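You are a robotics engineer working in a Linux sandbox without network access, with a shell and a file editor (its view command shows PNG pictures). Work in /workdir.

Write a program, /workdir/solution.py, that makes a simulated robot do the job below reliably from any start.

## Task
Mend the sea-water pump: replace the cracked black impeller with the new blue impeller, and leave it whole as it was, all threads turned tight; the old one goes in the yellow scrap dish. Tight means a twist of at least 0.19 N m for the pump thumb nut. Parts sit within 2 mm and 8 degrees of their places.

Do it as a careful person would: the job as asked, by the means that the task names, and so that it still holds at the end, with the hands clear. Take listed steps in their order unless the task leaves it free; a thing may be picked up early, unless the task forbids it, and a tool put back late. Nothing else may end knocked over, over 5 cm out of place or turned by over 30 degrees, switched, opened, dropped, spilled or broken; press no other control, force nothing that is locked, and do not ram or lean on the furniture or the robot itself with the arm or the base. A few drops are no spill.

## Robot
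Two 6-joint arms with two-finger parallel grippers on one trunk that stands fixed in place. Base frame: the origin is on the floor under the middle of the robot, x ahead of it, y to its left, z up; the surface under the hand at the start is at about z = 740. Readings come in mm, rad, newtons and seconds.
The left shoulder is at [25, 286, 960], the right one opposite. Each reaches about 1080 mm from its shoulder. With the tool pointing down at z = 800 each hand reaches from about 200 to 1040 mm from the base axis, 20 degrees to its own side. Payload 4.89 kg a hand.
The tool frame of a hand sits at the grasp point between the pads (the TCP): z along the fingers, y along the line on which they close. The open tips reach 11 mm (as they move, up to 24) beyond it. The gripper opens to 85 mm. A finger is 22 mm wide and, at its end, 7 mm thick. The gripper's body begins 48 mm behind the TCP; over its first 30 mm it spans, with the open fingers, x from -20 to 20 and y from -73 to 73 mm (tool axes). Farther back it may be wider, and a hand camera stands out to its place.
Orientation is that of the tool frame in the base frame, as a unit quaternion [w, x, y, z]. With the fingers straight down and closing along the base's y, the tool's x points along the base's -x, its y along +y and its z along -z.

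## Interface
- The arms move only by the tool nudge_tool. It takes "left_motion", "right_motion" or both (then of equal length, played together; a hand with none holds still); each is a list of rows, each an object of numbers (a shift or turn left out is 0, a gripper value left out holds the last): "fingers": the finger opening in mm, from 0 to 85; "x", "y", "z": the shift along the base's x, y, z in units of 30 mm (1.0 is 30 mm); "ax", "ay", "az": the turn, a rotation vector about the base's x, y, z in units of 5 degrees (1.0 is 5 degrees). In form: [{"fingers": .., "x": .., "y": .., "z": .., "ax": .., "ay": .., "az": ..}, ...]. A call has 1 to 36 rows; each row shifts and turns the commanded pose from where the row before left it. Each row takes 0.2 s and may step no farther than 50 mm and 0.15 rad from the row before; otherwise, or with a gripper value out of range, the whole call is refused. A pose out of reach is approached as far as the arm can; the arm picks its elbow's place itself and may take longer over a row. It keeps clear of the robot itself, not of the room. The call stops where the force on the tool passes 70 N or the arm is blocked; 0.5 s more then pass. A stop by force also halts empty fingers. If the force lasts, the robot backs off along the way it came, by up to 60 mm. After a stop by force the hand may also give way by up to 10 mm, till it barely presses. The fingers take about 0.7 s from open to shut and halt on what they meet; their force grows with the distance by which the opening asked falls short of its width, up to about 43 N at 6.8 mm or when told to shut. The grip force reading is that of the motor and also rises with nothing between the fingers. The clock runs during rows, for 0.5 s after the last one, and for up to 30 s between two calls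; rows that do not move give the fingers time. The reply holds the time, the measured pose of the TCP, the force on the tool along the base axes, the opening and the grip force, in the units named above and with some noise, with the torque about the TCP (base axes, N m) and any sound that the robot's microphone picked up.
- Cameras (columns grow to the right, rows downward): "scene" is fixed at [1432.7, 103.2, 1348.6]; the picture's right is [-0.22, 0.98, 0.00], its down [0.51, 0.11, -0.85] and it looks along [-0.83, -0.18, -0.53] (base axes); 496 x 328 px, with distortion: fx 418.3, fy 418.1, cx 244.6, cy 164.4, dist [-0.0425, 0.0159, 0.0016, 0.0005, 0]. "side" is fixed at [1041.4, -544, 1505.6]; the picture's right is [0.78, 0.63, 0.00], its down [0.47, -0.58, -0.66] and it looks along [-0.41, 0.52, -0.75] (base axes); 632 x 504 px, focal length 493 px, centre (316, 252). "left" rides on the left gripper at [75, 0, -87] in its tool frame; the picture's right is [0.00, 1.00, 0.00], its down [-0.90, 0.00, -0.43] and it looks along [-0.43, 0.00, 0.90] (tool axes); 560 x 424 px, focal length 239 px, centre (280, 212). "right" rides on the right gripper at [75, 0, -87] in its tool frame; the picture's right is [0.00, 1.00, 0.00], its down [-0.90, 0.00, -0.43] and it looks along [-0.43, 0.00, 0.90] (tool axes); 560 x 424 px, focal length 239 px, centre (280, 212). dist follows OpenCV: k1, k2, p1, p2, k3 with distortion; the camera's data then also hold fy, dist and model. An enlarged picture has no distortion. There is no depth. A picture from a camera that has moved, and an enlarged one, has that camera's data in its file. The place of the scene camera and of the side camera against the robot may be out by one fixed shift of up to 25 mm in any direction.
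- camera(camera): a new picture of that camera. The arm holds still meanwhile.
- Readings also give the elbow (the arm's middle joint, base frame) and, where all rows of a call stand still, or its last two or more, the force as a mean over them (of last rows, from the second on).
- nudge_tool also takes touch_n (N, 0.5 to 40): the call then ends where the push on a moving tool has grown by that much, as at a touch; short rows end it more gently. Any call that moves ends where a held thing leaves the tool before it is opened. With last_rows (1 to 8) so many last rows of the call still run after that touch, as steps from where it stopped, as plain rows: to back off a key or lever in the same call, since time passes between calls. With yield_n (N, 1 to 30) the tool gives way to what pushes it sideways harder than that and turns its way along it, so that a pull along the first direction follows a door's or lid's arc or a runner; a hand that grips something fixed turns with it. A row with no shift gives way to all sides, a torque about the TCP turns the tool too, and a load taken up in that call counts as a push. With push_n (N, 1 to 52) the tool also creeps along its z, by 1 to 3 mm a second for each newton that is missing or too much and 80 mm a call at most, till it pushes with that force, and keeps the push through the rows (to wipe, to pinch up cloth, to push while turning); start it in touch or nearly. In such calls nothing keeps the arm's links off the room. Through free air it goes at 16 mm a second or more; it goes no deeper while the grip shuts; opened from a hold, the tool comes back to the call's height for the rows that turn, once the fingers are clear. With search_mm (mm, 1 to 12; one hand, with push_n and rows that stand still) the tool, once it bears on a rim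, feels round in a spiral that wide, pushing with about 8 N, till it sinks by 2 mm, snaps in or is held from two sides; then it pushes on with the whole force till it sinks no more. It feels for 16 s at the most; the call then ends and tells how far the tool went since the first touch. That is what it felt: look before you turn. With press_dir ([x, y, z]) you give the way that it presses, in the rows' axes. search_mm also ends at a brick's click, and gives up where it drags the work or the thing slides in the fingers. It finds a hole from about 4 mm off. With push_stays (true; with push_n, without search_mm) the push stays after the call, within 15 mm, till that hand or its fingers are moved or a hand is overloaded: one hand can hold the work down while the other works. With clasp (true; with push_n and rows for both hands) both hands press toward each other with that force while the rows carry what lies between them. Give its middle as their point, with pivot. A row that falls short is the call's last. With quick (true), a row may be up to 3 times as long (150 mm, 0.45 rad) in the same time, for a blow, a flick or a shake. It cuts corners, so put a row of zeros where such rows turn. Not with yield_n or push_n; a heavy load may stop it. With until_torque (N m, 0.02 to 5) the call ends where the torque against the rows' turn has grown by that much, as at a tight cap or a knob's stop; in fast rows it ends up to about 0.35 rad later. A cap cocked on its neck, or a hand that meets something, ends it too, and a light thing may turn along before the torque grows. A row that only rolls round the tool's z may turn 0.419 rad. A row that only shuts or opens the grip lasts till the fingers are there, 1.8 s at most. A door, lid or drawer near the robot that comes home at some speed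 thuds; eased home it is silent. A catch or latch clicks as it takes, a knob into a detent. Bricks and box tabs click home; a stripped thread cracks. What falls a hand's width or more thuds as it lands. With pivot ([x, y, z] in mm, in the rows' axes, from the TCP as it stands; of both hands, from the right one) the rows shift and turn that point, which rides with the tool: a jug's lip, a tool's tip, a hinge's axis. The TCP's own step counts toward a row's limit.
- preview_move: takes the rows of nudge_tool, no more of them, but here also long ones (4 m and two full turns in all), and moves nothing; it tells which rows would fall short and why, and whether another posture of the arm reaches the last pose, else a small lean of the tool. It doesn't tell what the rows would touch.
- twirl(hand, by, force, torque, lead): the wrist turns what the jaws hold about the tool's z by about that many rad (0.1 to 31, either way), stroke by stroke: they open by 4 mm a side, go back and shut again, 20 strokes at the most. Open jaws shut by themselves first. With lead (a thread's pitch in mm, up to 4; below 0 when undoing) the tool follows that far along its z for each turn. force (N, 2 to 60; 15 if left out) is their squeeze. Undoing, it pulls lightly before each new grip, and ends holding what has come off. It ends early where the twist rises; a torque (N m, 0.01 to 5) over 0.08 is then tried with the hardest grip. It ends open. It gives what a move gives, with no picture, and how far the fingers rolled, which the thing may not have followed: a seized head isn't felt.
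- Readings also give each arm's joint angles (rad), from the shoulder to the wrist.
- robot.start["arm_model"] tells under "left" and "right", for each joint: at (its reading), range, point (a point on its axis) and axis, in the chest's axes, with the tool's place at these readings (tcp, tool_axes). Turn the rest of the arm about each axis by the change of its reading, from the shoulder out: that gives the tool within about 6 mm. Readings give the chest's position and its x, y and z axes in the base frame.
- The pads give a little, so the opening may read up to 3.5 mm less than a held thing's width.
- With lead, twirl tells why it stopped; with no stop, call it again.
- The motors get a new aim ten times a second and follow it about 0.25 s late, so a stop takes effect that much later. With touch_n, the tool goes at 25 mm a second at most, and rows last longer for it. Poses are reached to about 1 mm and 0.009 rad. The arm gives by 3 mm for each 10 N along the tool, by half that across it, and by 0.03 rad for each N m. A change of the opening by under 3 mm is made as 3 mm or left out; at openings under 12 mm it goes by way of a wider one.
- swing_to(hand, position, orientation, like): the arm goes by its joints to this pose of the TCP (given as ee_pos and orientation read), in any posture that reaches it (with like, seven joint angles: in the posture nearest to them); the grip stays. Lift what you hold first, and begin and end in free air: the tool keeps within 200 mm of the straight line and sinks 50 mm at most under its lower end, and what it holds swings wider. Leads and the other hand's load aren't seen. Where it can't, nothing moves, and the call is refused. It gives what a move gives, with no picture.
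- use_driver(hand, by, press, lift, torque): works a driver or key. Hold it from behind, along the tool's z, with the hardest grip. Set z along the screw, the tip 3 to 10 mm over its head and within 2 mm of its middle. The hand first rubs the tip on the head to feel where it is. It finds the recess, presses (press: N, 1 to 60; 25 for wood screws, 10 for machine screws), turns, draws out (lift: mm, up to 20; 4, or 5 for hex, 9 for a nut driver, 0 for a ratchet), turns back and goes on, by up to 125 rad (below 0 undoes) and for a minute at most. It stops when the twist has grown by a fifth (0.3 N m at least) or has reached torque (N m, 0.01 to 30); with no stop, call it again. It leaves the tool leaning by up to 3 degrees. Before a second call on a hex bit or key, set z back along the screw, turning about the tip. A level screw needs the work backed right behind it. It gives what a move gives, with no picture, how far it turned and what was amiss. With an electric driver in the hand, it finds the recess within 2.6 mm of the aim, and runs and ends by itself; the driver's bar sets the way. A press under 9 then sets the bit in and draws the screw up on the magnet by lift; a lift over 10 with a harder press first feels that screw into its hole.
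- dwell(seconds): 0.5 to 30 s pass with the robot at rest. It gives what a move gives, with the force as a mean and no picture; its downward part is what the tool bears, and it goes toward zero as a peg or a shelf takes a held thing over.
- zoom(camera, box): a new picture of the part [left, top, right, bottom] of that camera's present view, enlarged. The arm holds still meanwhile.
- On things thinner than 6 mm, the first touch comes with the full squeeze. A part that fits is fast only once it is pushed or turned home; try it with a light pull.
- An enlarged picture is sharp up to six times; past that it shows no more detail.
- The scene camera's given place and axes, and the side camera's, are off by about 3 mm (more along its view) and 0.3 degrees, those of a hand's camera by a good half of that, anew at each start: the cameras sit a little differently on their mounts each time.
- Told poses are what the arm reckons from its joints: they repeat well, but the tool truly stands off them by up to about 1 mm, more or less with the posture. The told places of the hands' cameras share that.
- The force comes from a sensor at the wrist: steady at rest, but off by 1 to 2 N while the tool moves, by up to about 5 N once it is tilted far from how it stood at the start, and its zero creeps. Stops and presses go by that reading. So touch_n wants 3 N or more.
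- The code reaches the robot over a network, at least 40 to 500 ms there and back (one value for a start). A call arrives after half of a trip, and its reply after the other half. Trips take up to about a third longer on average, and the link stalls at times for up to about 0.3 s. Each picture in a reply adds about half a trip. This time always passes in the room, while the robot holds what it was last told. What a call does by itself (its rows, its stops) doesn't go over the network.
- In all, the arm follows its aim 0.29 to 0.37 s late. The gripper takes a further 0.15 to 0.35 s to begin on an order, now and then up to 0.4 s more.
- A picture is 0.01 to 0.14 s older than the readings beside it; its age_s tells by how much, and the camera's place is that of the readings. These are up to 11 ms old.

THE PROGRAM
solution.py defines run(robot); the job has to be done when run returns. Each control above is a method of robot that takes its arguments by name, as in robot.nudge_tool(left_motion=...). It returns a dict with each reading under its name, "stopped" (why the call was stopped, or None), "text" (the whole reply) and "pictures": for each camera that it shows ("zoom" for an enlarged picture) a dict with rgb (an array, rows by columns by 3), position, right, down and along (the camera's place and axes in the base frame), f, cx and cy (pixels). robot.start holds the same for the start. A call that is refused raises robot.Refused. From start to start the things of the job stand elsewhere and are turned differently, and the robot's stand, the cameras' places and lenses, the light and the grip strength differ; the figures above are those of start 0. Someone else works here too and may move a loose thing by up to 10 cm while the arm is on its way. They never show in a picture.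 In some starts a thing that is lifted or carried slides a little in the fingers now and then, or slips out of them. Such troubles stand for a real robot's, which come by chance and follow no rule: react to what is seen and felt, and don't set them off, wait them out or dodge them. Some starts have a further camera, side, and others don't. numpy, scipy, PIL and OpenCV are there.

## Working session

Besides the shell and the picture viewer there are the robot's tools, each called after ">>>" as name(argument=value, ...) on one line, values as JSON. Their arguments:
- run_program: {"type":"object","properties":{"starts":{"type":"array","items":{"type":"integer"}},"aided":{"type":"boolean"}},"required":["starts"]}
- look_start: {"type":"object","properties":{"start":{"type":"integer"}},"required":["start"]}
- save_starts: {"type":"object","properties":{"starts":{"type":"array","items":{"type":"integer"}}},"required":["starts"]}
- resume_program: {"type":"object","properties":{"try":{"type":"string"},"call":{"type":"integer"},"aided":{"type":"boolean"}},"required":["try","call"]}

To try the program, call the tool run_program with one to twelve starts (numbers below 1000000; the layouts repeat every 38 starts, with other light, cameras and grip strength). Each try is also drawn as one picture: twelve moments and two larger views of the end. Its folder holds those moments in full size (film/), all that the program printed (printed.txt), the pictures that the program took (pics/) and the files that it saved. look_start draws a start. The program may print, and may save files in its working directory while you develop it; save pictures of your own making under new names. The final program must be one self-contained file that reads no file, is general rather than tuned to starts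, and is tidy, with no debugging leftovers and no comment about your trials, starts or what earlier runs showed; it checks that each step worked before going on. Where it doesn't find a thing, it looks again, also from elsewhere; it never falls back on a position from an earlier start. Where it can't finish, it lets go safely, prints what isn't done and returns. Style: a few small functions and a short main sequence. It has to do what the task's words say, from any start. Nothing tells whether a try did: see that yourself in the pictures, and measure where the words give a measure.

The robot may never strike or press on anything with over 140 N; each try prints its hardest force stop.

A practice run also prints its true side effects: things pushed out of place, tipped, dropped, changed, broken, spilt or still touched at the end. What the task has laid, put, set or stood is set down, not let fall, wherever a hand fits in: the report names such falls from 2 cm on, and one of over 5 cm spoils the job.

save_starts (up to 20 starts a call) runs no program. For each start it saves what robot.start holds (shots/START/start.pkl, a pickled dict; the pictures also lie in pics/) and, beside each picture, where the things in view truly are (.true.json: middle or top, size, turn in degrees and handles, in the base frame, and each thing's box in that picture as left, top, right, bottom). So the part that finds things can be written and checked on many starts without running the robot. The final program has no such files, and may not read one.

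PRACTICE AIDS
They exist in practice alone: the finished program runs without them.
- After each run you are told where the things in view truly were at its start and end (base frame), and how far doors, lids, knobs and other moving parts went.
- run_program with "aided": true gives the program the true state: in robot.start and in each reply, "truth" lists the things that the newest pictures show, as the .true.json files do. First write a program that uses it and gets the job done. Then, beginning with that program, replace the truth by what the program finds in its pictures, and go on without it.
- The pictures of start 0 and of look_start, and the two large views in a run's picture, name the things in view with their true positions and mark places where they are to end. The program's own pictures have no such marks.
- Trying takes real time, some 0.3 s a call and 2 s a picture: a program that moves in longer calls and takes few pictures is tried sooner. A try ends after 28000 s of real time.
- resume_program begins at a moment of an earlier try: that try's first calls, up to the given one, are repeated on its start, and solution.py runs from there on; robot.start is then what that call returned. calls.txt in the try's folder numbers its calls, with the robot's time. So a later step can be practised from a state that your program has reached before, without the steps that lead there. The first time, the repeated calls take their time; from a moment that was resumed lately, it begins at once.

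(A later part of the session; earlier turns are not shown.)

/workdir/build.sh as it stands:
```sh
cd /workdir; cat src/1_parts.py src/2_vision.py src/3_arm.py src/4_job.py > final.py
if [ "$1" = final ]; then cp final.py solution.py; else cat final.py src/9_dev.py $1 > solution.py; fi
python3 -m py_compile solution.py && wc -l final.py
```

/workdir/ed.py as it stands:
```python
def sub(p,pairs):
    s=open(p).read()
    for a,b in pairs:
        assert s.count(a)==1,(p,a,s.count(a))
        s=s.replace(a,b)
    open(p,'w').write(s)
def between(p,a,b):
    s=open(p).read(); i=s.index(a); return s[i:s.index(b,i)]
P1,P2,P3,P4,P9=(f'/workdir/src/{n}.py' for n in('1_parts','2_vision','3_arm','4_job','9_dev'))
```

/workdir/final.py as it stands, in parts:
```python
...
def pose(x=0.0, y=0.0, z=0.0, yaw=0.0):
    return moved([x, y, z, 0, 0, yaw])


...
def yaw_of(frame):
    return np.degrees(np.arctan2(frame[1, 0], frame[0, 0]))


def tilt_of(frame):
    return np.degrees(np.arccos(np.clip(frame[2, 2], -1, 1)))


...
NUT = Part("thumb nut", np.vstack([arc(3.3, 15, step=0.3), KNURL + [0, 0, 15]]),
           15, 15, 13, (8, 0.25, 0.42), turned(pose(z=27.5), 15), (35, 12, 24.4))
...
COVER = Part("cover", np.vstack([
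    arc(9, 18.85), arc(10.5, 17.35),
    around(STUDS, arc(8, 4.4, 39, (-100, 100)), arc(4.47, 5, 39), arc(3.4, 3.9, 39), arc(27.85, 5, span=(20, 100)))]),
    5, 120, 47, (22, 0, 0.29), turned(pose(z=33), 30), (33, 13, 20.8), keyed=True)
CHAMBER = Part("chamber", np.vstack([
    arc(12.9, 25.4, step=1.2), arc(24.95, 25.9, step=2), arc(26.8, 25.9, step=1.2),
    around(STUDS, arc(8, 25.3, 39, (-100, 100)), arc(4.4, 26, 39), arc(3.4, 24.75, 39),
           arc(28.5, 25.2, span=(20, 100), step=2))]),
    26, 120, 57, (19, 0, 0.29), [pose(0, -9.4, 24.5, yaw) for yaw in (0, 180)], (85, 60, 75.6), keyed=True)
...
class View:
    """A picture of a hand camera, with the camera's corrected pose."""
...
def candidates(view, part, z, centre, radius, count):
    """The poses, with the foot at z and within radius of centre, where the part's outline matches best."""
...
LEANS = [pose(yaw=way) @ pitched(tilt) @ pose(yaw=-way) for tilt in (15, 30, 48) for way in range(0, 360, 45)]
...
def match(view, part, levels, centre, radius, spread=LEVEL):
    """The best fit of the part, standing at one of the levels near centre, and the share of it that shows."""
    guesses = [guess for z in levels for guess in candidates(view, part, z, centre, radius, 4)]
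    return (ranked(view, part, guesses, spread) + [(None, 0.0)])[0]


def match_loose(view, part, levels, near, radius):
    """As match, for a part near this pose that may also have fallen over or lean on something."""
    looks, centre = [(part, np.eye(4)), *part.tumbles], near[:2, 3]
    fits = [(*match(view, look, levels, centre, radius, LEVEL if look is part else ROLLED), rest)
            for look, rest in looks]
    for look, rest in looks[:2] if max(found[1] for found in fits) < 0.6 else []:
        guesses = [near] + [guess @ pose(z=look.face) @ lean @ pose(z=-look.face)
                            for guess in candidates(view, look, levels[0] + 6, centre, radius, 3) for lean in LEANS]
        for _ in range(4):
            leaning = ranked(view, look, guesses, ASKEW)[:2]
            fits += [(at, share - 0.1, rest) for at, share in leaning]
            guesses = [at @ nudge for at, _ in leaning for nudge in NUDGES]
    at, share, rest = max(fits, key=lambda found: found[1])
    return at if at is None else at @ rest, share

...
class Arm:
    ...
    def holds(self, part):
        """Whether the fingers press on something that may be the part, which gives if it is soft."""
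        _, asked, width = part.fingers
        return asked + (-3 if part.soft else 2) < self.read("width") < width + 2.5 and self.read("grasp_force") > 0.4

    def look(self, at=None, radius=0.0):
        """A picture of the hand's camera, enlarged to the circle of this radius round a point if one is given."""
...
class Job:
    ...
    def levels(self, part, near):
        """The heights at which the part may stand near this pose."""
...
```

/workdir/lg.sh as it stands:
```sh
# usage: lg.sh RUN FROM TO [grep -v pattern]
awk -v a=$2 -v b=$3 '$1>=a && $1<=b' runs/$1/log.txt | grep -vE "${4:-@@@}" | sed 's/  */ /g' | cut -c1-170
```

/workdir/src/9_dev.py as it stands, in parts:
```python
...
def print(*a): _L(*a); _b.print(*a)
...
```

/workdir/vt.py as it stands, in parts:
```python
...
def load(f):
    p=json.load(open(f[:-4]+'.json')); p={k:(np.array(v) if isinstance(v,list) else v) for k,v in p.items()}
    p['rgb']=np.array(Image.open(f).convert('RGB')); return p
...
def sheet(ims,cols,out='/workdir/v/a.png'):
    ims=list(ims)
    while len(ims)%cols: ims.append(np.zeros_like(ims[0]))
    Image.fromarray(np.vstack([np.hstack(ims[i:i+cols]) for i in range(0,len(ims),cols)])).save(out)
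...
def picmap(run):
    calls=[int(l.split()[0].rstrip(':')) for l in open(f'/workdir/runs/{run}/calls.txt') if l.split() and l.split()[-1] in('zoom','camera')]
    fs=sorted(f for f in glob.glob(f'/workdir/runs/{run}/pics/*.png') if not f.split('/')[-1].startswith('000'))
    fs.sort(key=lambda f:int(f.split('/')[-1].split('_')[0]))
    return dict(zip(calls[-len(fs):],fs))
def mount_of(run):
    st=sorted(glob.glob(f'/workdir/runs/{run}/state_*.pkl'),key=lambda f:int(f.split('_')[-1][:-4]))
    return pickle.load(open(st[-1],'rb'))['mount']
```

```bash
cd /workdir && sh lg.sh 036_start20 215 254 'TRUE pump (thumb|kit|leaf|ped|cover)' | head -90
```

```text
 215 420.8 . l 7 {'touch_n': 6} [671.3, -17.5, 773.1] y0.6 F[0.3, -0.3, 0.2] T0.04 w85.1 g0.0 e[0.0,-0.1,-0.4] s4 
 216 422.0 . l 1 [60] [671.3, -17.1, 773.3] y0.6 F[0.7, -1.3, -0.2] T0.04 w75.6 g43.9 e[0.0,0.3,-0.2] s0 
 216 422.0 < grasp None 
 217 423.7 . l 5 [670.9, -17.1, 890.0] y0.6 F[0.7, -0.1, -5.1] T0.02 w75.6 g43.9 e[-0.4,0.3,-0.0] s23 
 217 423.7 TRUE pump chamber (672, -17, 879, -180, 0)
 217 423.7 < pick_up None held <0.1 9.4 -24.3 y-0.1 t0.2>
 218 424.7 . l 2 [629.6, 16.5, 890.1] y1.1 F[0.7, 0.3, -4.7] T0.03 w75.6 g43.6 e[0.3,0.1,0.1] s27 
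 218 424.7 TRUE pump chamber (630, 17, 879, -179, 0)
 219 425.6 . l 1 [629.4, 16.8, 889.6] y1.0 F[0.5, -0.1, -5.4] T0.03 w75.6 g44.2 e[0.1,0.4,-0.4] s0 
 219 425.6 TRUE pump chamber (629, 17, 878, -179, 5)
 220 426.8 . l 3 [83.6] [629.5, 16.8, 905.0] y1.1 F[0.6, 0.1, -0.3] T0.01 w84.0 g0.1 e[0.2,0.4,0.0] s6 ['heard: thud']
 220 426.8 TRUE pump chamber (631, 13, 771, 179, 22)
 220 426.8 TRUE cracked black impeller (543, 10, 764, -179, 0)
 221 427.7 . l 1 [629.0, 16.9, 905.0] y1.1 F[0.5, 0.1, 0.4] T0.02 w84.0 g0.0 e[-0.3,0.5,0.0] s0 
 222 428.6 . l 1 [85] [629.0, 16.8, 905.2] y1.1 F[0.7, 0.0, -0.3] T0.01 w84.0 g0.1 e[-0.3,0.4,0.2] s0 
 223 429.6 . l 2 [85] [629.6, 26.3, 959.7] y0.3 F[0.3, 0.0, -0.7] T0.02 w84.0 g0.1 e[0.4,0.5,-0.3] s28 
 224 429.6 DROP pump chamber (-200, 20) 890 5 [629. 26.] [(631, 13, 771, 179, 22)]
 224 429.6 > put_on chamber
 224 429.6 > lift_off_seat chamber
 224 429.6 < lift_off_seat None 
 224 429.6 > pick_up chamber
 224 429.6 > lift_off_seat chamber
 224 429.6 < lift_off_seat None 
 224 429.6 > find chamber <628.8 26.3 749.0 y1.0> <829.3 7.2 795.0 y0.4>
 225 430.8 . l 2 [85] [648.8, 26.3, 889.9] y0.3 F[0.3, 0.0, 0.2] T0.02 w84.0 g0.0 e[0.0,0.0,-0.1] s36 
 226 430.8 loose chamber (749.00) [628.77 26.25] (<627.6 25.1 761.3 y114.9 t22.6> 0.73) 4.6s
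 226 430.8 < find <627.6 25.1 761.3 y-1.2 t22.6> 
 226 430.8 > grasp chamber <627.6 25.1 761.3 y-1.2 t22.6>
 226 430.8 > best_hold chamber <627.6 25.1 761.3 y-1.2 t22.6>
 226 430.8 < best_hold <628.6 14.3 783.1 y-1.2> 
 227 436.4 . l 1 [85] [628.6, 15.0, 890.2] y-1.1 F[0.5, 0.1, -0.4] T0.01 w84.0 g0.0 e[0.0,0.7,0.2] s23 
 228 440.2 . l 16 {'touch_n': 6} [628.9, 14.4, 812.5] y-1.3 F[0.3, 0.3, -0.1] T0.04 w84.0 g0.1 e[0.3,0.1,-0.6] s5 
 229 442.3 . l 7 {'touch_n': 6} [628.8, 14.4, 783.0] y-1.1 F[0.4, -0.2, 0.2] T0.03 w84.0 g0.0 e[0.2,0.1,-0.1] s4 
 230 443.6 . l 1 [60] [628.8, 14.1, 783.5] y-1.3 F[0.4, -1.4, 1.2] T-0.01 w78.1 g43.7 e[0.2,-0.2,0.4] s0 
 230 443.6 TRUE pump chamber (632, 15, 771, 177, 22)
 230 443.6 < grasp None 
 230 443.6 Trouble: the chamber is not in the fingers.
 231 444.8 . l 1 [85] [628.8, 14.2, 783.4] y-0.8 F[0.1, 0.1, 0.1] T0.04 w85.1 g0.0 e[0.2,-0.1,0.3] s0 
 232 446.7 . l 6 [629.0, 14.4, 889.4] y-0.8 F[-0.1, -0.3, -0.2] T0.02 w85.1 g0.1 e[0.4,0.1,-0.6] s18 
 232 446.7 > put_on chamber
 232 446.7 > lift_off_seat chamber
 232 446.7 < lift_off_seat None 
 232 446.7 > pick_up chamber
 232 446.7 > lift_off_seat chamber
 232 446.7 < lift_off_seat None 
 232 446.7 > find chamber <627.6 25.1 761.3 y-1.2 t22.6> <829.3 7.2 795.0 y0.4>
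 233 447.7 . l 1 [85] [648.0, 25.4, 889.6] y0.2 F[0.4, 0.2, -0.3] T0.02 w85.1 g0.1 e[0.4,0.3,-0.4] s22 
 234 447.7 loose chamber (749.00) [627.57 25.05] (<628.6 27.0 761.3 y113.8 t22.2> 0.73) 4.8s
 234 447.7 < find <628.6 27.0 761.3 y-2.4 t22.2> 
 234 447.7 > grasp chamber <628.6 27.0 761.3 y-2.4 t22.2>
 234 447.7 > best_hold chamber <628.6 27.0 761.3 y-2.4 t22.2>
 234 447.7 < best_hold <629.4 16.3 783.2 y-2.4> 
 235 453.5 . l 1 [85] [629.2, 16.2, 890.0] y-1.8 F[0.8, 0.1, -0.2] T0.02 w85.1 g0.2 e[-0.2,-0.1,0.0] s20 
 236 457.4 . l 16 {'touch_n': 6} [629.5, 16.1, 813.3] y-1.8 F[0.3, 0.0, 0.2] T0.03 w85.1 g0.0 e[0.1,-0.2,0.1] s5 
 237 459.4 . l 7 {'touch_n': 6} [629.3, 16.0, 782.5] y-2.4 F[0.3, 0.0, 0.2] T0.04 w85.1 g0.1 e[-0.1,-0.3,-0.7] s4 
 238 460.7 . l 1 [60] [629.6, 16.1, 783.5] y-3.1 F[-0.1, -2.3, 1.6] T-0.04 w78.1 g43.6 e[0.2,-0.2,0.3] s0 
 238 460.7 TRUE pump chamber (632, 17, 771, 177, 22)
 238 460.7 < grasp None 
 238 460.7 Trouble: the chamber is not in the fingers.
 239 461.9 . l 1 [85] [629.5, 16.4, 782.6] y-2.6 F[0.2, 0.4, 0.0] T0.03 w85.1 g0.0 e[0.1,0.1,-0.6] s0 
 240 463.8 . l 6 [629.2, 16.7, 890.1] y-2.6 F[0.0, 0.3, -0.1] T0.01 w85.1 g0.0 e[-0.2,0.4,0.1] s18 
 240 463.8 > put_on chamber
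 240 463.8 > lift_off_seat chamber
 240 463.8 < lift_off_seat None 
 240 463.8 > pick_up chamber
 240 463.8 > lift_off_seat chamber
 240 463.8 < lift_off_seat None 
 240 463.8 > find chamber <628.6 27.0 761.3 y-2.4 t22.2> <829.3 7.2 795.0 y0.4>
 241 464.6 . l 1 [85] [648.8, 27.0, 889.8] y-0.1 F[-0.2, 0.2, 0.2] T0.01 w85.1 g0.1 e[0.2,-0.0,-0.2] s22 
 242 464.6 loose chamber (749.00) [628.64 27.05] (<629.0 29.3 761.0 y113.3 t22.0> 0.73) 4.4s
 242 464.6 < find <629.0 29.3 761.0 y-3.0 t22.0> 
 242 464.6 > grasp chamber <629.0 29.3 761.0 y-3.0 t22.0>
 242 464.6 > best_hold chamber <629.0 29.3 761.0 y-3.0 t22.0>
 242 464.6 < best_hold <629.7 18.6 782.9 y-3.0> 
 243 470.0 . l 1 [85] [629.6, 19.2, 889.9] y-3.4 F[0.7, -0.1, -0.5] T0.02 w85.1 g0.0 e[-0.1,0.6,-0.1] s21 
 244 473.9 . l 16 {'touch_n': 6} [629.7, 18.9, 812.9] y-3.4 F[0.4, -0.2, 0.2] T0.04 w85.1 g0.0 e[0.0,0.3,-0.0] s5 
 245 475.9 . l 7 {'touch_n': 6} [629.7, 18.6, 782.9] y-2.9 F[0.3, -0.3, 0.1] T0.02 w85.1 g0.0 e[0.0,-0.0,-0.0] s4 
 246 477.4 . l 1 [60] [629.7, 18.5, 783.3] y-2.9 F[0.0, -0.6, 1.0] T0.0 w78.1 g43.6 e[0.0,-0.1,0.4] s0 
 246 477.4 TRUE pump chamber (633, 19, 770, 175, 21)
 246 477.4 < grasp None 
 246 477.4 Trouble: the chamber is not in the fingers.
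 247 478.6 . l 1 [85] [630.0, 18.7, 782.2] y-2.9 F[0.3, -0.1, -0.1] T0.02 w85.1 g0.1 e[0.3,0.1,-0.7] s0 
 248 480.5 . l 6 [629.4, 18.9, 889.7] y-2.9 F[0.3, 0.2, -0.5] T0.0 w85.1 g0.1 e[-0.3,0.3,-0.3] s18 
 248 480.5 > put_on chamber
 248 480.5 > lift_off_seat chamber
 248 480.5 < lift_off_seat None 
 248 480.5 > pick_up chamber
 248 480.5 > lift_off_seat chamber
 248 480.5 < lift_off_seat None 
 248 480.5 > find chamber <629.0 29.3 761.0 y-3.0 t22.0> <829.3 7.2 795.0 y0.4>
```

View /workdir/runs/036_start20/film.png

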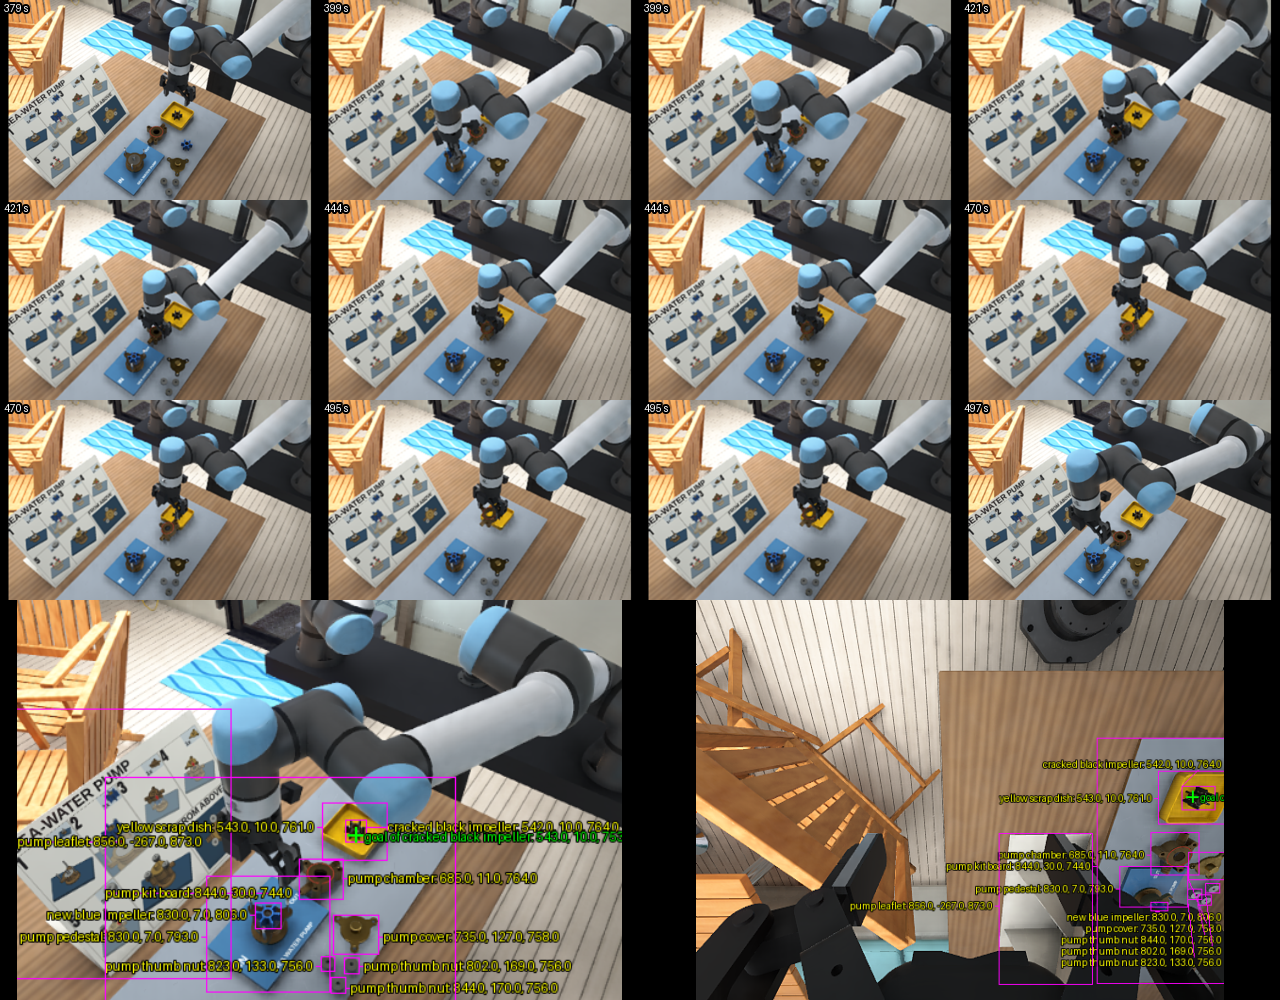

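```bash
cd /workdir && python3 - <<'EOF'
from ed import *
sub(P3,[('< width + 2.5 and','< width + 5 and')])
EOF
sh build.sh x.py
```

```text
1005 final.py
```

>>> resume_program(try="024_start20", call=185, aided=true)

```text
start 20: the program ran to its end; ended at 925 s after 321 calls; force stops 0; side effects: none; picture: runs/037_start20/film.png
truly, at the start (base frame, mm): new blue impeller middle [647.0, 120.0, 760.0], turned 54.0 degrees; pump chamber middle [845.0, -4.0, 808.0], turned 180.0 degrees; pump cover middle [845.0, -4.0, 830.0], turned 180.0 degrees; pump thumb nut middle [845.0, -34.0, 833.0], turned 180.0 degrees; pump thumb nut middle [879.0, 24.0, 833.0], turned 180.0 degrees; pump thumb nut middle [811.0, 24.0, 833.0], turned 180.0 degrees; yellow scrap dish inside top [545.0, 10.0, 753.0], turned 180.0 degrees; pump leaflet middle [856.0, -267.0, 873.0], turned -179.0 degrees; yellow scrap dish middle [545.0, 10.0, 761.0], turned 180.0 degrees
truly, at the end (base frame, mm): new blue impeller middle [830.0, 7.0, 806.0], turned 0.0 degrees; pump chamber middle [830.0, 0.0, 842.0], turned -170.0 degrees; pump cover middle [735.0, 127.0, 758.0], turned -180.0 degrees; pump thumb nut middle [844.0, 170.0, 756.0], turned 146.0 degrees; pump thumb nut middle [802.0, 169.0, 756.0], turned 88.0 degrees; pump thumb nut middle [823.0, 133.0, 756.0], turned 104.0 degrees; cracked black impeller middle [545.0, 10.0, 764.0], turned 180.0 degrees; yellow scrap dish inside top [544.0, 10.0, 753.0], turned -180.0 degrees; pump pedestal middle [830.0, 7.0, 793.0], turned -180.0 degrees; pump kit board middle [844.0, 30.0, 744.0], turned 180.0 degrees; pump leaflet middle [856.0, -267.0, 873.0], turned -179.0 degrees; yellow scrap dish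 middle [544.0, 10.0, 761.0], turned -180.0 degrees
put on new True
DROP pump chamber (-200, 20) 890 5 [629.  26.] [(632, 11, 771, -179, 23)]
Trouble: the chamber is not upright in the fingers.
RECOVERED 224 260 [(831, -3, 808, -179, 0)]
DROP pump chamber (-130, 20) 890 0 [699.  26.] [(704, 15, 765, -160, 7)]
RECOVERED 278 299 [(830, -2, 808, -180, 0)]
DROP pump chamber (-1, 1) 875 2 [828.   8.] [(830, -2, 808, -180, 0)]
RECOVERED 317 320 [(830, -2, 808, -180, 0)]
DROP pump chamber (-6, 3) 885 0 [823.  10.] [(830, 0, 842, -170, 27)]
Trouble: the chamber is not to be found.
Trouble: the chamber is not to be found.
Trouble: the chamber is not to be found.
Trouble: the chamber is not to be found.
FAILED 338 504 [(830, 0, 842, -170, 27)]
```

```bash
cd /workdir && grep -E "loose chamber \(795" runs/037_start20/log.txt | sed 's/  */ /g' | cut -c1-150 | head -8; cat > h13.py <<'EOF'
from vt import *
run='037_start20'; pm=picmap(run); M=mount_of(run); ims=[]
for l in open(f'runs/{run}/log.txt'):
    m=re.match(r' *(\d+) .* loose chamber \(795.00 837.00\) \[(.*?)\] (.*)',l)
    if m and int(m.group(1))>338 and len(ims)<1:
        c=int(m.group(1)); v=View(load(pm[c]),M); t=time.time(); cen=np.array(m.group(2).split(),float)
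        for lv in ([795,837],[815,837],[825,837]):
            at,sh=match_loose(v,CHAMBER,lv,pose(*cen,795),20); print(c,lv,None if at is None else (at[:3,3],round(yaw_of(at),1),round(tilt_of(at),1)),round(sh,2),round(time.time()-t,1),'| was',m.group(3))
        ims.append(v.rgb.astype(np.uint8))
sheet(ims,1)
EOF
python3 h13.py
```

```text
 348 605.8 loose chamber (795.00 837.00) [829.22 7.46] (<828.5 8.7 818.1 y11.2 t25.0> 0.28) 4.1s
 392 696.0 loose chamber (795.00 837.00) [829.21 7.25] (<829.9 7.4 814.8 y11.0 t25.5> 0.21) 4.2s
 432 769.8 loose chamber (795.00 837.00) [829.26 7.35] (<826.8 7.9 821.9 y9.5 t24.9> 0.30) 4.1s
 472 853.6 loose chamber (795.00 837.00) [829.31 7.27] (<847.4 11.0 795.0 y54.3> 0.17) 3.6s
348 [795, 837] (array([831.4 ,   7.78, 814.38]), np.float64(-10.1), np.float64(23.3)) 0.18 4.8 | was (<828.5 8.7 818.1 y11.2 t25.0> 0.28) 4.1s
348 [815, 837] (array([822.2 ,   6.57, 829.88]), np.float64(9.9), np.float64(27.0)) 0.67 9.7 | was (<828.5 8.7 818.1 y11.2 t25.0> 0.28) 4.1s
348 [825, 837] (array([822.2 ,   6.57, 829.87]), np.float64(9.9), np.float64(27.0)) 0.67 14.1 | was (<828.5 8.7 818.1 y11.2 t25.0> 0.28) 4.1s
```

View /workdir/v/a.png

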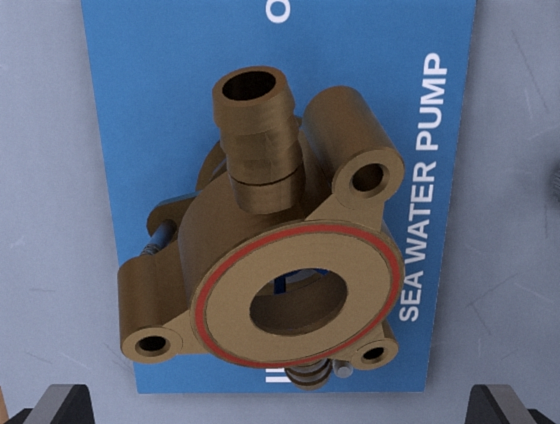

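```bash
cd /workdir && python3 - <<'EOF'
from ed import *
sub(P2,[('''        guesses = [near] + [guess @ pose(z=look.face) @ lean @ pose(z=-look.face)
                            for guess in candidates(view, look, levels[0] + 6, centre, radius, 3) for lean in LEANS]
''','''        guesses = [near] + [guess @ pose(z=look.face) @ lean @ pose(z=-look.face) for lean in LEANS
                            for guess in raised]
''')])
sub(P2,[('''        guesses = [near] + [guess @ pose(z=look.face) @ lean @ pose(z=-look.face) for lean in LEANS
                            for guess in raised]
''','''        raised = candidates(view, look, np.mean(levels) + 6, centre, radius, 3)
        guesses = [near] + [at @ pose(z=look.face) @ lean @ pose(z=-look.face) for at in raised for lean in LEANS]
''')])
EOF
cat > h13.py <<'EOF'
from vt import *
for run,name,part,lim in (('037_start20','chamber',CHAMBER,400),('036_start20','chamber',CHAMBER,230),('032_start20','cover',COVER,460),('030_start20','thumb nut',NUT,700),('034_start20','cover',COVER,460)):
  pm=picmap(run); M=mount_of(run)
  for l in open(f'runs/{run}/log.txt'):
    m=re.match(r' *(\d+) .* loose '+name+r' \((.*?)\) \[(.*?)\] (.*)',l)
    if m and int(m.group(1))<lim and (' t' in m.group(4) or '837' in m.group(2)) and float(m.group(4).split(')')[0].split()[-1])>.2:
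        c=int(m.group(1)); v=View(load(pm[c]),M); t=time.time(); cen=np.array(m.group(3).split(),float); lv=[float(z) for z in m.group(2).split()]
        at,sh=match_loose(v,part,lv,pose(*cen,lv[0]),20); print(run,c,lv,None if at is None else (at[:3,3],round(float(tilt_of(at)),1)),round(sh,2),round(time.time()-t,1),'| was',m.group(4),flush=True)
EOF
python3 h13.py
```

```text
037_start20 226 [749.0] (array([627.99,  23.42, 761.77]), 23.4) 0.72 3.3 | was (<628.0 23.4 761.8 y116.5 t23.4> 0.72) 4.4s
037_start20 280 [749.0] (array([700.57,  24.86, 752.29]), 7.3) 0.69 2.9 | was (<700.6 24.9 752.3 y19.9 t7.4> 0.69) 3.5s
037_start20 348 [795.0, 837.0] (array([822.21,   6.57, 829.87]), 27.0) 0.67 3.4 | was (<828.5 8.7 818.1 y11.2 t25.0> 0.28) 4.1s
037_start20 392 [795.0, 837.0] (array([822.37,   6.51, 829.72]), 27.0) 0.68 4.2 | was (<829.9 7.4 814.8 y11.0 t25.5> 0.21) 4.2s
036_start20 226 [749.0] (array([627.57,  25.05, 761.27]), 22.6) 0.73 4.8 | was (<627.6 25.1 761.3 y114.9 t22.6> 0.73) 4.6s
032_start20 277 [821.0, 837.0] (array([824.17,  20.54, 829.23]), 16.5) 0.75 4.6 | was (<824.2 20.5 829.2 y13.4 t16.5> 0.75) 1.6s
032_start20 279 [821.0, 837.0] (array([826.86,  18.46, 837.  ]), 0.0) 0.24 3.4 | was (<823.8 20.5 828.3 y13.1 t13.9> 0.42) 1.7s
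032_start20 340 [821.0, 837.0] (array([816.08,   1.06, 828.  ]), 14.7) 0.62 3.7 | was (<816.1 1.1 828.0 y19.0 t14.7> 0.62) 2.5s
032_start20 342 [821.0, 837.0] (array([815.93,   0.85, 828.18]), 14.7) 0.61 5.2 | was (<815.9 0.8 828.2 y19.1 t14.7> 0.61) 2.2s
032_start20 403 [821.0, 837.0] (array([808.49,  15.96, 831.21]), 22.5) 0.8 5.4 | was (<808.5 16.0 831.2 y112.7 t22.5> 0.80) 2.1s
032_start20 405 [821.0, 837.0] (array([812.76,  10.78, 837.  ]), 0.0) 0.25 5.3 | was (<807.2 16.7 831.9 y113.0 t26.4> 0.35) 1.9s
032_start20 451 [821.0, 837.0] (array([808.61,  15.75, 830.95]), 22.6) 0.79 5.7 | was (<808.6 15.7 830.9 y112.7 t22.6> 0.79) 2.6s
032_start20 453 [821.0, 837.0] (array([812.7 ,  11.07, 837.  ]), 0.0) 0.25 5.2 | was (<812.7 11.1 837.0 y109.1> 0.25) 2.6s
030_start20 653 [761.0] (array([832.49, -22.17, 772.42]), 50.8) 0.29 7.5 | was (<833.4 -29.3 765.5 y22.8 t37.8> 0.29) 2.6s
030_start20 655 [826.0, 837.0] (array([814.35, -35.52, 849.4 ]), 90.0) 0.44 10.7 | was (<814.4 -35.5 849.4 y-0.3 t90.0> 0.45) 3.5s
030_start20 657 [826.0, 837.0] (array([819.38, -35.23, 849.36]), 89.9) 0.4 10.3 | was (<819.4 -35.2 849.4 y-177.4 t89.9> 0.41) 4.0s
030_start20 659 [826.0, 837.0] (array([804.09, -24.81, 840.72]), 68.2) 0.42 7.6 | was (<819.0 -34.8 838.4 y172.7 t90.0> 0.41) 3.9s
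034_start20 269 [749.0, 761.0] (array([726.27,  46.09, 759.07]), 14.6) 0.73 3.7 | was (<726.3 46.1 759.1 y114.8 t14.6> 0.73) 2.9s
034_start20 271 [749.0, 761.0] (array([726.08,  45.87, 759.33]), 14.7) 0.68 3.2 | was (<726.1 45.9 759.3 y114.7 t14.7> 0.68) 2.9s
034_start20 362 [749.0] (array([704.19,  26.01, 754.64]), 11.6) 0.67 3.0 | was (<704.2 26.0 754.6 y106.4 t11.6> 0.67) 2.9s
```

```bash
cd /workdir && sh build.sh && cat summ.py
```

```text
1005 final.py
import pickle,json,glob,numpy as np
for i in range(40):
    s=pickle.load(open(f'shots/{i}/start.pkl','rb'))
    th={}
    for f in glob.glob(f'shots/{i}/pics/*.true.json'):
        for t in json.load(open(f))['things']:
            th[(t['name'],tuple(t.get('centre',t.get('top'))))]=t
    print(i, list(s['pictures']), 'L',s['left_ee_pos'],'R',s['right_ee_pos'],'chest',s['chest position'], s['left_orientation'], s['right_orientation'])
    print('    ',' | '.join(f"{k[0].replace('pump ','')[:9]} {[int(x) for x in k[1]]} {int(t['yaw'])}" for k,t in sorted(th.items()) if 'inside' not in k[0] and 'cover' not in k[0] and 'nut' not in k[0]))
```

>>> run_program(starts=[30,31,32,33,34,35,36,37,17,22,24,25], aided=true)

```text
start 30: the program ran to its end; ended at 1007 s after 448 calls; force stops 0; side effects: none; picture: runs/038_start30/film.png
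truly, at the start (base frame, mm): new blue impeller middle [618.0, 17.0, 760.0], turned -10.0 degrees; pump chamber middle [845.0, -104.0, 808.0], turned 180.0 degrees; pump cover middle [845.0, -104.0, 830.0], turned 180.0 degrees; pump thumb nut middle [845.0, -134.0, 833.0], turned 180.0 degrees; pump thumb nut middle [879.0, -76.0, 833.0], turned 180.0 degrees; pump thumb nut middle [811.0, -76.0, 833.0], turned 180.0 degrees; yellow scrap dish inside top [545.0, -90.0, 753.0], turned 180.0 degrees; pump leaflet middle [826.0, -364.0, 873.0], turned 179.0 degrees; yellow scrap dish middle [545.0, -90.0, 761.0], turned 180.0 degrees; pump pedestal middle [845.0, -95.0, 793.0], turned 180.0 degrees
truly, at the end (base frame, mm): new blue impeller middle [844.0, -97.0, 806.0], turned 0.0 degrees; pump chamber middle [845.0, -106.0, 808.0], turned 180.0 degrees; pump cover middle [844.0, -106.0, 830.0], turned 180.0 degrees; pump thumb nut middle [844.0, -135.0, 833.0], turned 84.0 degrees; pump thumb nut middle [878.0, -77.0, 833.0], turned 73.0 degrees; pump thumb nut middle [810.0, -77.0, 833.0], turned 64.0 degrees; cracked black impeller middle [545.0, -93.0, 764.0], turned -180.0 degrees; yellow scrap dish inside top [544.0, -91.0, 753.0], turned 180.0 degrees; yellow scrap dish middle [544.0, -91.0, 761.0], turned 180.0 degrees
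Trouble: a part slipped out of the fingers.
Trouble: the thumb nut has slid in the fingers.
The pump is mended.

start 31: the program ran to its end; ended at 911 s after 420 calls; force stops 0; side effects: none; picture: runs/038_start31/film.png
truly, at the start (base frame, mm): new blue impeller middle [600.0, 115.0, 760.0], turned -52.0 degrees; pump chamber middle [795.0, -4.0, 808.0], turned 180.0 degrees; pump cover middle [795.0, -4.0, 830.0], turned 180.0 degrees; pump thumb nut middle [795.0, -34.0, 833.0], turned 180.0 degrees; pump thumb nut middle [829.0, 24.0, 833.0], turned 180.0 degrees; pump thumb nut middle [761.0, 24.0, 833.0], turned 180.0 degrees; yellow scrap dish inside top [495.0, 10.0, 753.0], turned 180.0 degrees; pump leaflet middle [753.0, -251.0, 873.0], turned 180.0 degrees; yellow scrap dish middle [495.0, 10.0, 761.0], turned 180.0 degrees; pump pedestal middle [795.0, 5.0, 793.0], turned 180.0 degrees; pump kit board middle [795.0, 30.0, 744.0], turned 180.0 degrees
truly, at the end (base frame, mm): new blue impeller middle [794.0, 5.0, 806.0], turned -60.0 degrees; pump chamber middle [793.0, -4.0, 808.0], turned -180.0 degrees; pump cover middle [794.0, -4.0, 830.0], turned 180.0 degrees; pump thumb nut middle [794.0, -34.0, 833.0], turned 87.0 degrees; pump thumb nut middle [827.0, 24.0, 833.0], turned 69.0 degrees; pump thumb nut middle [760.0, 24.0, 833.0], turned 66.0 degrees; cracked black impeller middle [495.0, 10.0, 764.0], turned 180.0 degrees; yellow scrap dish inside top [494.0, 10.0, 753.0], turned 180.0 degrees; yellow scrap dish middle [494.0, 10.0, 761.0], turned 180.0 degrees
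The pump is mended.

start 32: the program ran to its end; ended at 1002 s after 482 calls; force stops 0; side effects: none; picture: runs/038_start32/film.png
truly, at the start (base frame, mm): new blue impeller middle [722.0, -14.0, 760.0], turned 123.0 degrees; pump chamber middle [845.0, -154.0, 808.0], turned 180.0 degrees; pump cover middle [845.0, -154.0, 830.0], turned 180.0 degrees; pump thumb nut middle [845.0, -184.0, 833.0], turned 180.0 degrees; pump thumb nut middle [879.0, -126.0, 833.0], turned 180.0 degrees; pump thumb nut middle [811.0, -126.0, 833.0], turned 180.0 degrees; yellow scrap dish inside top [545.0, -140.0, 753.0], turned 180.0 degrees; pump leaflet middle [799.0, -413.0, 873.0], turned 178.0 degrees; yellow scrap dish middle [545.0, -140.0, 761.0], turned 180.0 degrees
truly, at the end (base frame, mm): new blue impeller middle [845.0, -144.0, 806.0], turned -180.0 degrees; pump chamber middle [845.0, -154.0, 808.0], turned -180.0 degrees; pump cover middle [846.0, -154.0, 830.0], turned -180.0 degrees; pump thumb nut middle [845.0, -183.0, 833.0], turned -72.0 degrees; pump thumb nut middle [879.0, -125.0, 833.0], turned 74.0 degrees; pump thumb nut middle [812.0, -125.0, 833.0], turned 66.0 degrees; cracked black impeller middle [546.0, -139.0, 764.0], turned -120.0 degrees; yellow scrap dish inside top [545.0, -140.0, 753.0], turned 180.0 degrees; yellow scrap dish middle [545.0, -140.0, 761.0], turned 180.0 degrees
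Trouble: the chamber does not go on.
Trouble: the chamber has slid in the fingers.
The pump is mended.

start 33: the program ran to its end; ended at 891 s after 421 calls; force stops 0; side effects: none; picture: runs/038_start33/film.png
truly, at the start (base frame, mm): new blue impeller middle [593.0, 123.0, 760.0], turned 162.0 degrees; pump chamber middle [795.0, 46.0, 808.0], turned 180.0 degrees; pump cover middle [795.0, 46.0, 830.0], turned 180.0 degrees; pump thumb nut middle [795.0, 16.0, 833.0], turned 180.0 degrees; pump thumb nut middle [829.0, 74.0, 833.0], turned 180.0 degrees; pump thumb nut middle [761.0, 74.0, 833.0], turned 180.0 degrees; yellow scrap dish inside top [495.0, 60.0, 753.0], turned 180.0 degrees; yellow scrap dish middle [495.0, 60.0, 761.0], turned 180.0 degrees; pump leaflet middle [837.0, -227.0, 873.0], turned 177.0 degrees
truly, at the end (base frame, mm): new blue impeller middle [795.0, 55.0, 806.0], turned 120.0 degrees; pump chamber middle [795.0, 46.0, 808.0], turned -180.0 degrees; pump cover middle [795.0, 46.0, 830.0], turned 180.0 degrees; pump thumb nut middle [795.0, 16.0, 833.0], turned 85.0 degrees; pump thumb nut middle [829.0, 75.0, 833.0], turned 64.0 degrees; pump thumb nut middle [761.0, 75.0, 833.0], turned 83.0 degrees; cracked black impeller middle [496.0, 61.0, 764.0], turned 179.0 degrees; yellow scrap dish inside top [495.0, 60.0, 753.0], turned 180.0 degrees; yellow scrap dish middle [495.0, 60.0, 761.0], turned 180.0 degrees
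The pump is mended.

start 34: the program ran to its end; ended at 1035 s after 449 calls; force stops 0; side effects: none; picture: runs/038_start34/film.png
truly, at the start (base frame, mm): new blue impeller middle [633.0, 183.0, 760.0], turned -131.0 degrees; pump chamber middle [845.0, 46.0, 808.0], turned 180.0 degrees; pump cover middle [845.0, 46.0, 830.0], turned 180.0 degrees; pump thumb nut middle [845.0, 16.0, 833.0], turned 180.0 degrees; pump thumb nut middle [879.0, 74.0, 833.0], turned 180.0 degrees; pump thumb nut middle [811.0, 74.0, 833.0], turned 180.0 degrees; yellow scrap dish inside top [545.0, 60.0, 753.0], turned 180.0 degrees; yellow scrap dish middle [545.0, 60.0, 761.0], turned 180.0 degrees; pump leaflet middle [839.0, -223.0, 873.0], turned -176.0 degrees
truly, at the end (base frame, mm): new blue impeller middle [844.0, 55.0, 806.0], turned -180.0 degrees; pump chamber middle [845.0, 45.0, 808.0], turned 180.0 degrees; pump cover middle [844.0, 46.0, 830.0], turned 180.0 degrees; pump thumb nut middle [844.0, 16.0, 833.0], turned 72.0 degrees; pump thumb nut middle [878.0, 75.0, 833.0], turned 64.0 degrees; pump thumb nut middle [811.0, 75.0, 833.0], turned 73.0 degrees; cracked black impeller middle [544.0, 60.0, 764.0], turned -180.0 degrees; yellow scrap dish inside top [545.0, 60.0, 753.0], turned 180.0 degrees; yellow scrap dish middle [545.0, 60.0, 761.0], turned 180.0 degrees
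Trouble: the chamber has slid in the fingers.
Trouble: a part slipped out of the fingers.
The pump is mended.

start 35: the program ran to its end; ended at 886 s after 439 calls; force stops 0; side effects: none; picture: runs/038_start35/film.png
truly, at the start (base frame, mm): new blue impeller middle [664.0, 4.0, 760.0], turned 86.0 degrees; pump chamber middle [795.0, -154.0, 808.0], turned 180.0 degrees; pump cover middle [795.0, -154.0, 830.0], turned 180.0 degrees; pump thumb nut middle [795.0, -184.0, 833.0], turned 180.0 degrees; pump thumb nut middle [829.0, -126.0, 833.0], turned 180.0 degrees; pump thumb nut middle [761.0, -126.0, 833.0], turned 180.0 degrees; yellow scrap dish inside top [495.0, -140.0, 753.0], turned 180.0 degrees; pump leaflet middle [796.0, -411.0, 873.0], turned 178.0 degrees; yellow scrap dish middle [495.0, -140.0, 761.0], turned 180.0 degrees; pump pedestal middle [795.0, -145.0, 793.0], turned 180.0 degrees
truly, at the end (base frame, mm): new blue impeller middle [794.0, -146.0, 806.0], turned 120.0 degrees; pump chamber middle [794.0, -155.0, 808.0], turned -180.0 degrees; pump cover middle [794.0, -154.0, 830.0], turned -180.0 degrees; pump thumb nut middle [794.0, -185.0, 833.0], turned 85.0 degrees; pump thumb nut middle [828.0, -126.0, 833.0], turned 71.0 degrees; pump thumb nut middle [760.0, -126.0, 833.0], turned 60.0 degrees; cracked black impeller middle [494.0, -141.0, 764.0], turned -120.0 degrees; yellow scrap dish inside top [494.0, -141.0, 753.0], turned 180.0 degrees; yellow scrap dish middle [494.0, -141.0, 761.0], turned 180.0 degrees
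Trouble: the chamber has slid in the fingers.
The pump is mended.

start 36: the program ran to its end; ended at 839 s after 421 calls; force stops 0; side effects: none; picture: runs/038_start36/film.png
truly, at the start (base frame, mm): new blue impeller middle [647.0, 128.0, 760.0], turned 25.0 degrees; pump chamber middle [795.0, 46.0, 808.0], turned 180.0 degrees; pump cover middle [795.0, 46.0, 830.0], turned 180.0 degrees; pump thumb nut middle [795.0, 16.0, 833.0], turned 180.0 degrees; pump thumb nut middle [829.0, 74.0, 833.0], turned 180.0 degrees; pump thumb nut middle [761.0, 74.0, 833.0], turned 180.0 degrees; yellow scrap dish inside top [495.0, 60.0, 753.0], turned 180.0 degrees; pump leaflet middle [815.0, -211.0, 873.0], turned -179.0 degrees; yellow scrap dish middle [495.0, 60.0, 761.0], turned 180.0 degrees
truly, at the end (base frame, mm): new blue impeller middle [794.0, 56.0, 806.0], turned 0.0 degrees; pump chamber middle [793.0, 47.0, 808.0], turned -180.0 degrees; pump cover middle [793.0, 46.0, 830.0], turned -180.0 degrees; pump thumb nut middle [794.0, 17.0, 833.0], turned 84.0 degrees; pump thumb nut middle [828.0, 75.0, 833.0], turned 39.0 degrees; pump thumb nut middle [760.0, 75.0, 833.0], turned 69.0 degrees; cracked black impeller middle [494.0, 64.0, 764.0], turned -180.0 degrees; yellow scrap dish inside top [494.0, 60.0, 753.0], turned 180.0 degrees; yellow scrap dish middle [494.0, 60.0, 761.0], turned 180.0 degrees
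The pump is mended.

start 37: the program ran to its end; ended at 854 s after 421 calls; force stops 0; side effects: none; picture: runs/038_start37/film.png
truly, at the start (base frame, mm): new blue impeller middle [640.0, 46.0, 760.0], turned 179.0 degrees; pump chamber middle [845.0, -104.0, 808.0], turned 180.0 degrees; pump cover middle [845.0, -104.0, 830.0], turned 180.0 degrees; pump thumb nut middle [845.0, -134.0, 833.0], turned 180.0 degrees; pump thumb nut middle [879.0, -76.0, 833.0], turned 180.0 degrees; pump thumb nut middle [811.0, -76.0, 833.0], turned 180.0 degrees; yellow scrap dish inside top [545.0, -90.0, 753.0], turned 180.0 degrees; pump leaflet middle [859.0, -359.0, 873.0], turned 177.0 degrees; yellow scrap dish middle [545.0, -90.0, 761.0], turned 180.0 degrees; pump pedestal middle [845.0, -95.0, 793.0], turned 180.0 degrees; pump kit board middle [845.0, -70.0, 744.0], turned 180.0 degrees
truly, at the end (base frame, mm): new blue impeller middle [843.0, -94.0, 806.0], turned 180.0 degrees; pump chamber middle [843.0, -104.0, 808.0], turned 180.0 degrees; pump cover middle [843.0, -103.0, 830.0], turned 180.0 degrees; pump thumb nut middle [843.0, -133.0, 833.0], turned 81.0 degrees; pump thumb nut middle [877.0, -75.0, 833.0], turned 62.0 degrees; pump thumb nut middle [809.0, -75.0, 833.0], turned 68.0 degrees; cracked black impeller middle [543.0, -88.0, 764.0], turned 180.0 degrees; yellow scrap dish inside top [544.0, -89.0, 753.0], turned 180.0 degrees; yellow scrap dish middle [544.0, -89.0, 761.0], turned 180.0 degrees
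The pump is mended.

start 17: the program ran to its end; ended at 893 s after 428 calls; force stops 0; side effects: none; picture: runs/038_start17/film.png
truly, at the start (base frame, mm): new blue impeller middle [564.0, 48.0, 760.0], turned 23.0 degrees; pump chamber middle [795.0, -104.0, 808.0], turned 180.0 degrees; pump cover middle [795.0, -104.0, 830.0], turned 180.0 degrees; pump thumb nut middle [795.0, -134.0, 833.0], turned 180.0 degrees; pump thumb nut middle [829.0, -76.0, 833.0], turned 180.0 degrees; pump thumb nut middle [761.0, -76.0, 833.0], turned 180.0 degrees; yellow scrap dish inside top [495.0, -90.0, 753.0], turned 180.0 degrees; pump leaflet middle [813.0, -378.0, 873.0], turned 179.0 degrees; yellow scrap dish middle [495.0, -90.0, 761.0], turned 180.0 degrees; pump pedestal middle [795.0, -95.0, 793.0], turned 180.0 degrees; pump kit board middle [795.0, -70.0, 744.0], turned 180.0 degrees
truly, at the end (base frame, mm): new blue impeller middle [794.0, -94.0, 806.0], turned 60.0 degrees; pump chamber middle [794.0, -103.0, 808.0], turned -180.0 degrees; pump cover middle [793.0, -103.0, 830.0], turned 180.0 degrees; pump thumb nut middle [794.0, -133.0, 833.0], turned 41.0 degrees; pump thumb nut middle [828.0, -75.0, 833.0], turned 78.0 degrees; pump thumb nut middle [760.0, -75.0, 833.0], turned 68.0 degrees; cracked black impeller middle [495.0, -88.0, 764.0], turned -120.0 degrees; yellow scrap dish inside top [494.0, -89.0, 753.0], turned 180.0 degrees; yellow scrap dish middle [494.0, -89.0, 761.0], turned 180.0 degrees
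Trouble: a part slipped out of the fingers.
The pump is mended.

start 22: the program ran to its end; ended at 882 s after 433 calls; force stops 0; side effects: none; picture: runs/038_start22/film.png
truly, at the start (base frame, mm): new blue impeller middle [653.0, 123.0, 760.0], turned 16.0 degrees; pump chamber middle [795.0, -54.0, 808.0], turned 180.0 degrees; pump cover middle [795.0, -54.0, 830.0], turned 180.0 degrees; pump thumb nut middle [795.0, -84.0, 833.0], turned 180.0 degrees; pump thumb nut middle [829.0, -26.0, 833.0], turned 180.0 degrees; pump thumb nut middle [761.0, -26.0, 833.0], turned 180.0 degrees; yellow scrap dish inside top [495.0, -40.0, 753.0], turned 180.0 degrees; pump leaflet middle [745.0, -320.0, 873.0], turned -179.0 degrees; yellow scrap dish middle [495.0, -40.0, 761.0], turned 180.0 degrees; pump pedestal middle [795.0, -45.0, 793.0], turned 180.0 degrees
truly, at the end (base frame, mm): new blue impeller middle [795.0, -45.0, 806.0], turned 0.0 degrees; pump chamber middle [795.0, -55.0, 808.0], turned -180.0 degrees; pump cover middle [795.0, -54.0, 830.0], turned 180.0 degrees; pump thumb nut middle [795.0, -84.0, 833.0], turned 86.0 degrees; pump thumb nut middle [829.0, -25.0, 833.0], turned 61.0 degrees; pump thumb nut middle [761.0, -25.0, 833.0], turned 76.0 degrees; cracked black impeller middle [496.0, -40.0, 764.0], turned -180.0 degrees; yellow scrap dish inside top [495.0, -40.0, 753.0], turned 180.0 degrees; yellow scrap dish middle [495.0, -40.0, 761.0], turned 180.0 degrees
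Trouble: the thumb nut is not in the fingers.
The pump is mended.

start 24: the program ran to its end; ended at 888 s after 440 calls; force stops 0; side effects: none; picture: runs/038_start24/film.png
truly, at the start (base frame, mm): new blue impeller middle [604.0, 71.0, 760.0], turned 127.0 degrees; pump chamber middle [795.0, -4.0, 808.0], turned 180.0 degrees; pump cover middle [795.0, -4.0, 830.0], turned 180.0 degrees; pump thumb nut middle [795.0, -34.0, 833.0], turned 180.0 degrees; pump thumb nut middle [829.0, 24.0, 833.0], turned 180.0 degrees; pump thumb nut middle [761.0, 24.0, 833.0], turned 180.0 degrees; yellow scrap dish inside top [495.0, 10.0, 753.0], turned 180.0 degrees; pump leaflet middle [741.0, -266.0, 873.0], turned 176.0 degrees; yellow scrap dish middle [495.0, 10.0, 761.0], turned 180.0 degrees; pump pedestal middle [795.0, 5.0, 793.0], turned 180.0 degrees
truly, at the end (base frame, mm): new blue impeller middle [794.0, 5.0, 806.0], turned 120.0 degrees; pump chamber middle [794.0, -4.0, 808.0], turned 180.0 degrees; pump cover middle [793.0, -4.0, 830.0], turned 180.0 degrees; pump thumb nut middle [794.0, -34.0, 833.0], turned 83.0 degrees; pump thumb nut middle [828.0, 24.0, 833.0], turned 53.0 degrees; pump thumb nut middle [760.0, 25.0, 833.0], turned 68.0 degrees; cracked black impeller middle [494.0, 10.0, 764.0], turned 180.0 degrees; yellow scrap dish inside top [494.0, 10.0, 753.0], turned 180.0 degrees; yellow scrap dish middle [494.0, 10.0, 761.0], turned 180.0 degrees
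Trouble: the chamber has slid in the fingers.
The pump is mended.

start 25: the program ran to its end; ended at 1016 s after 437 calls; force stops 0; side effects: none; picture: runs/038_start25/film.png
truly, at the start (base frame, mm): new blue impeller middle [559.0, 40.0, 760.0], turned 85.0 degrees; pump chamber middle [795.0, -104.0, 808.0], turned 180.0 degrees; pump cover middle [795.0, -104.0, 830.0], turned 180.0 degrees; pump thumb nut middle [795.0, -134.0, 833.0], turned 180.0 degrees; pump thumb nut middle [829.0, -76.0, 833.0], turned 180.0 degrees; pump thumb nut middle [761.0, -76.0, 833.0], turned 180.0 degrees; yellow scrap dish inside top [495.0, -90.0, 753.0], turned 180.0 degrees; pump leaflet middle [846.0, -377.0, 873.0], turned 178.0 degrees; yellow scrap dish middle [495.0, -90.0, 761.0], turned 180.0 degrees
truly, at the end (base frame, mm): new blue impeller middle [794.0, -95.0, 806.0], turned 120.0 degrees; pump chamber middle [794.0, -104.0, 808.0], turned -180.0 degrees; pump cover middle [794.0, -104.0, 830.0], turned -180.0 degrees; pump thumb nut middle [794.0, -134.0, 833.0], turned 75.0 degrees; pump thumb nut middle [828.0, -75.0, 833.0], turned 76.0 degrees; pump thumb nut middle [760.0, -75.0, 833.0], turned 70.0 degrees; cracked black impeller middle [494.0, -90.0, 764.0], turned -180.0 degrees; yellow scrap dish inside top [494.0, -90.0, 753.0], turned 180.0 degrees; yellow scrap dish middle [494.0, -90.0, 761.0], turned 180.0 degrees
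Trouble: a part slipped out of the fingers.
The pump is mended.
```

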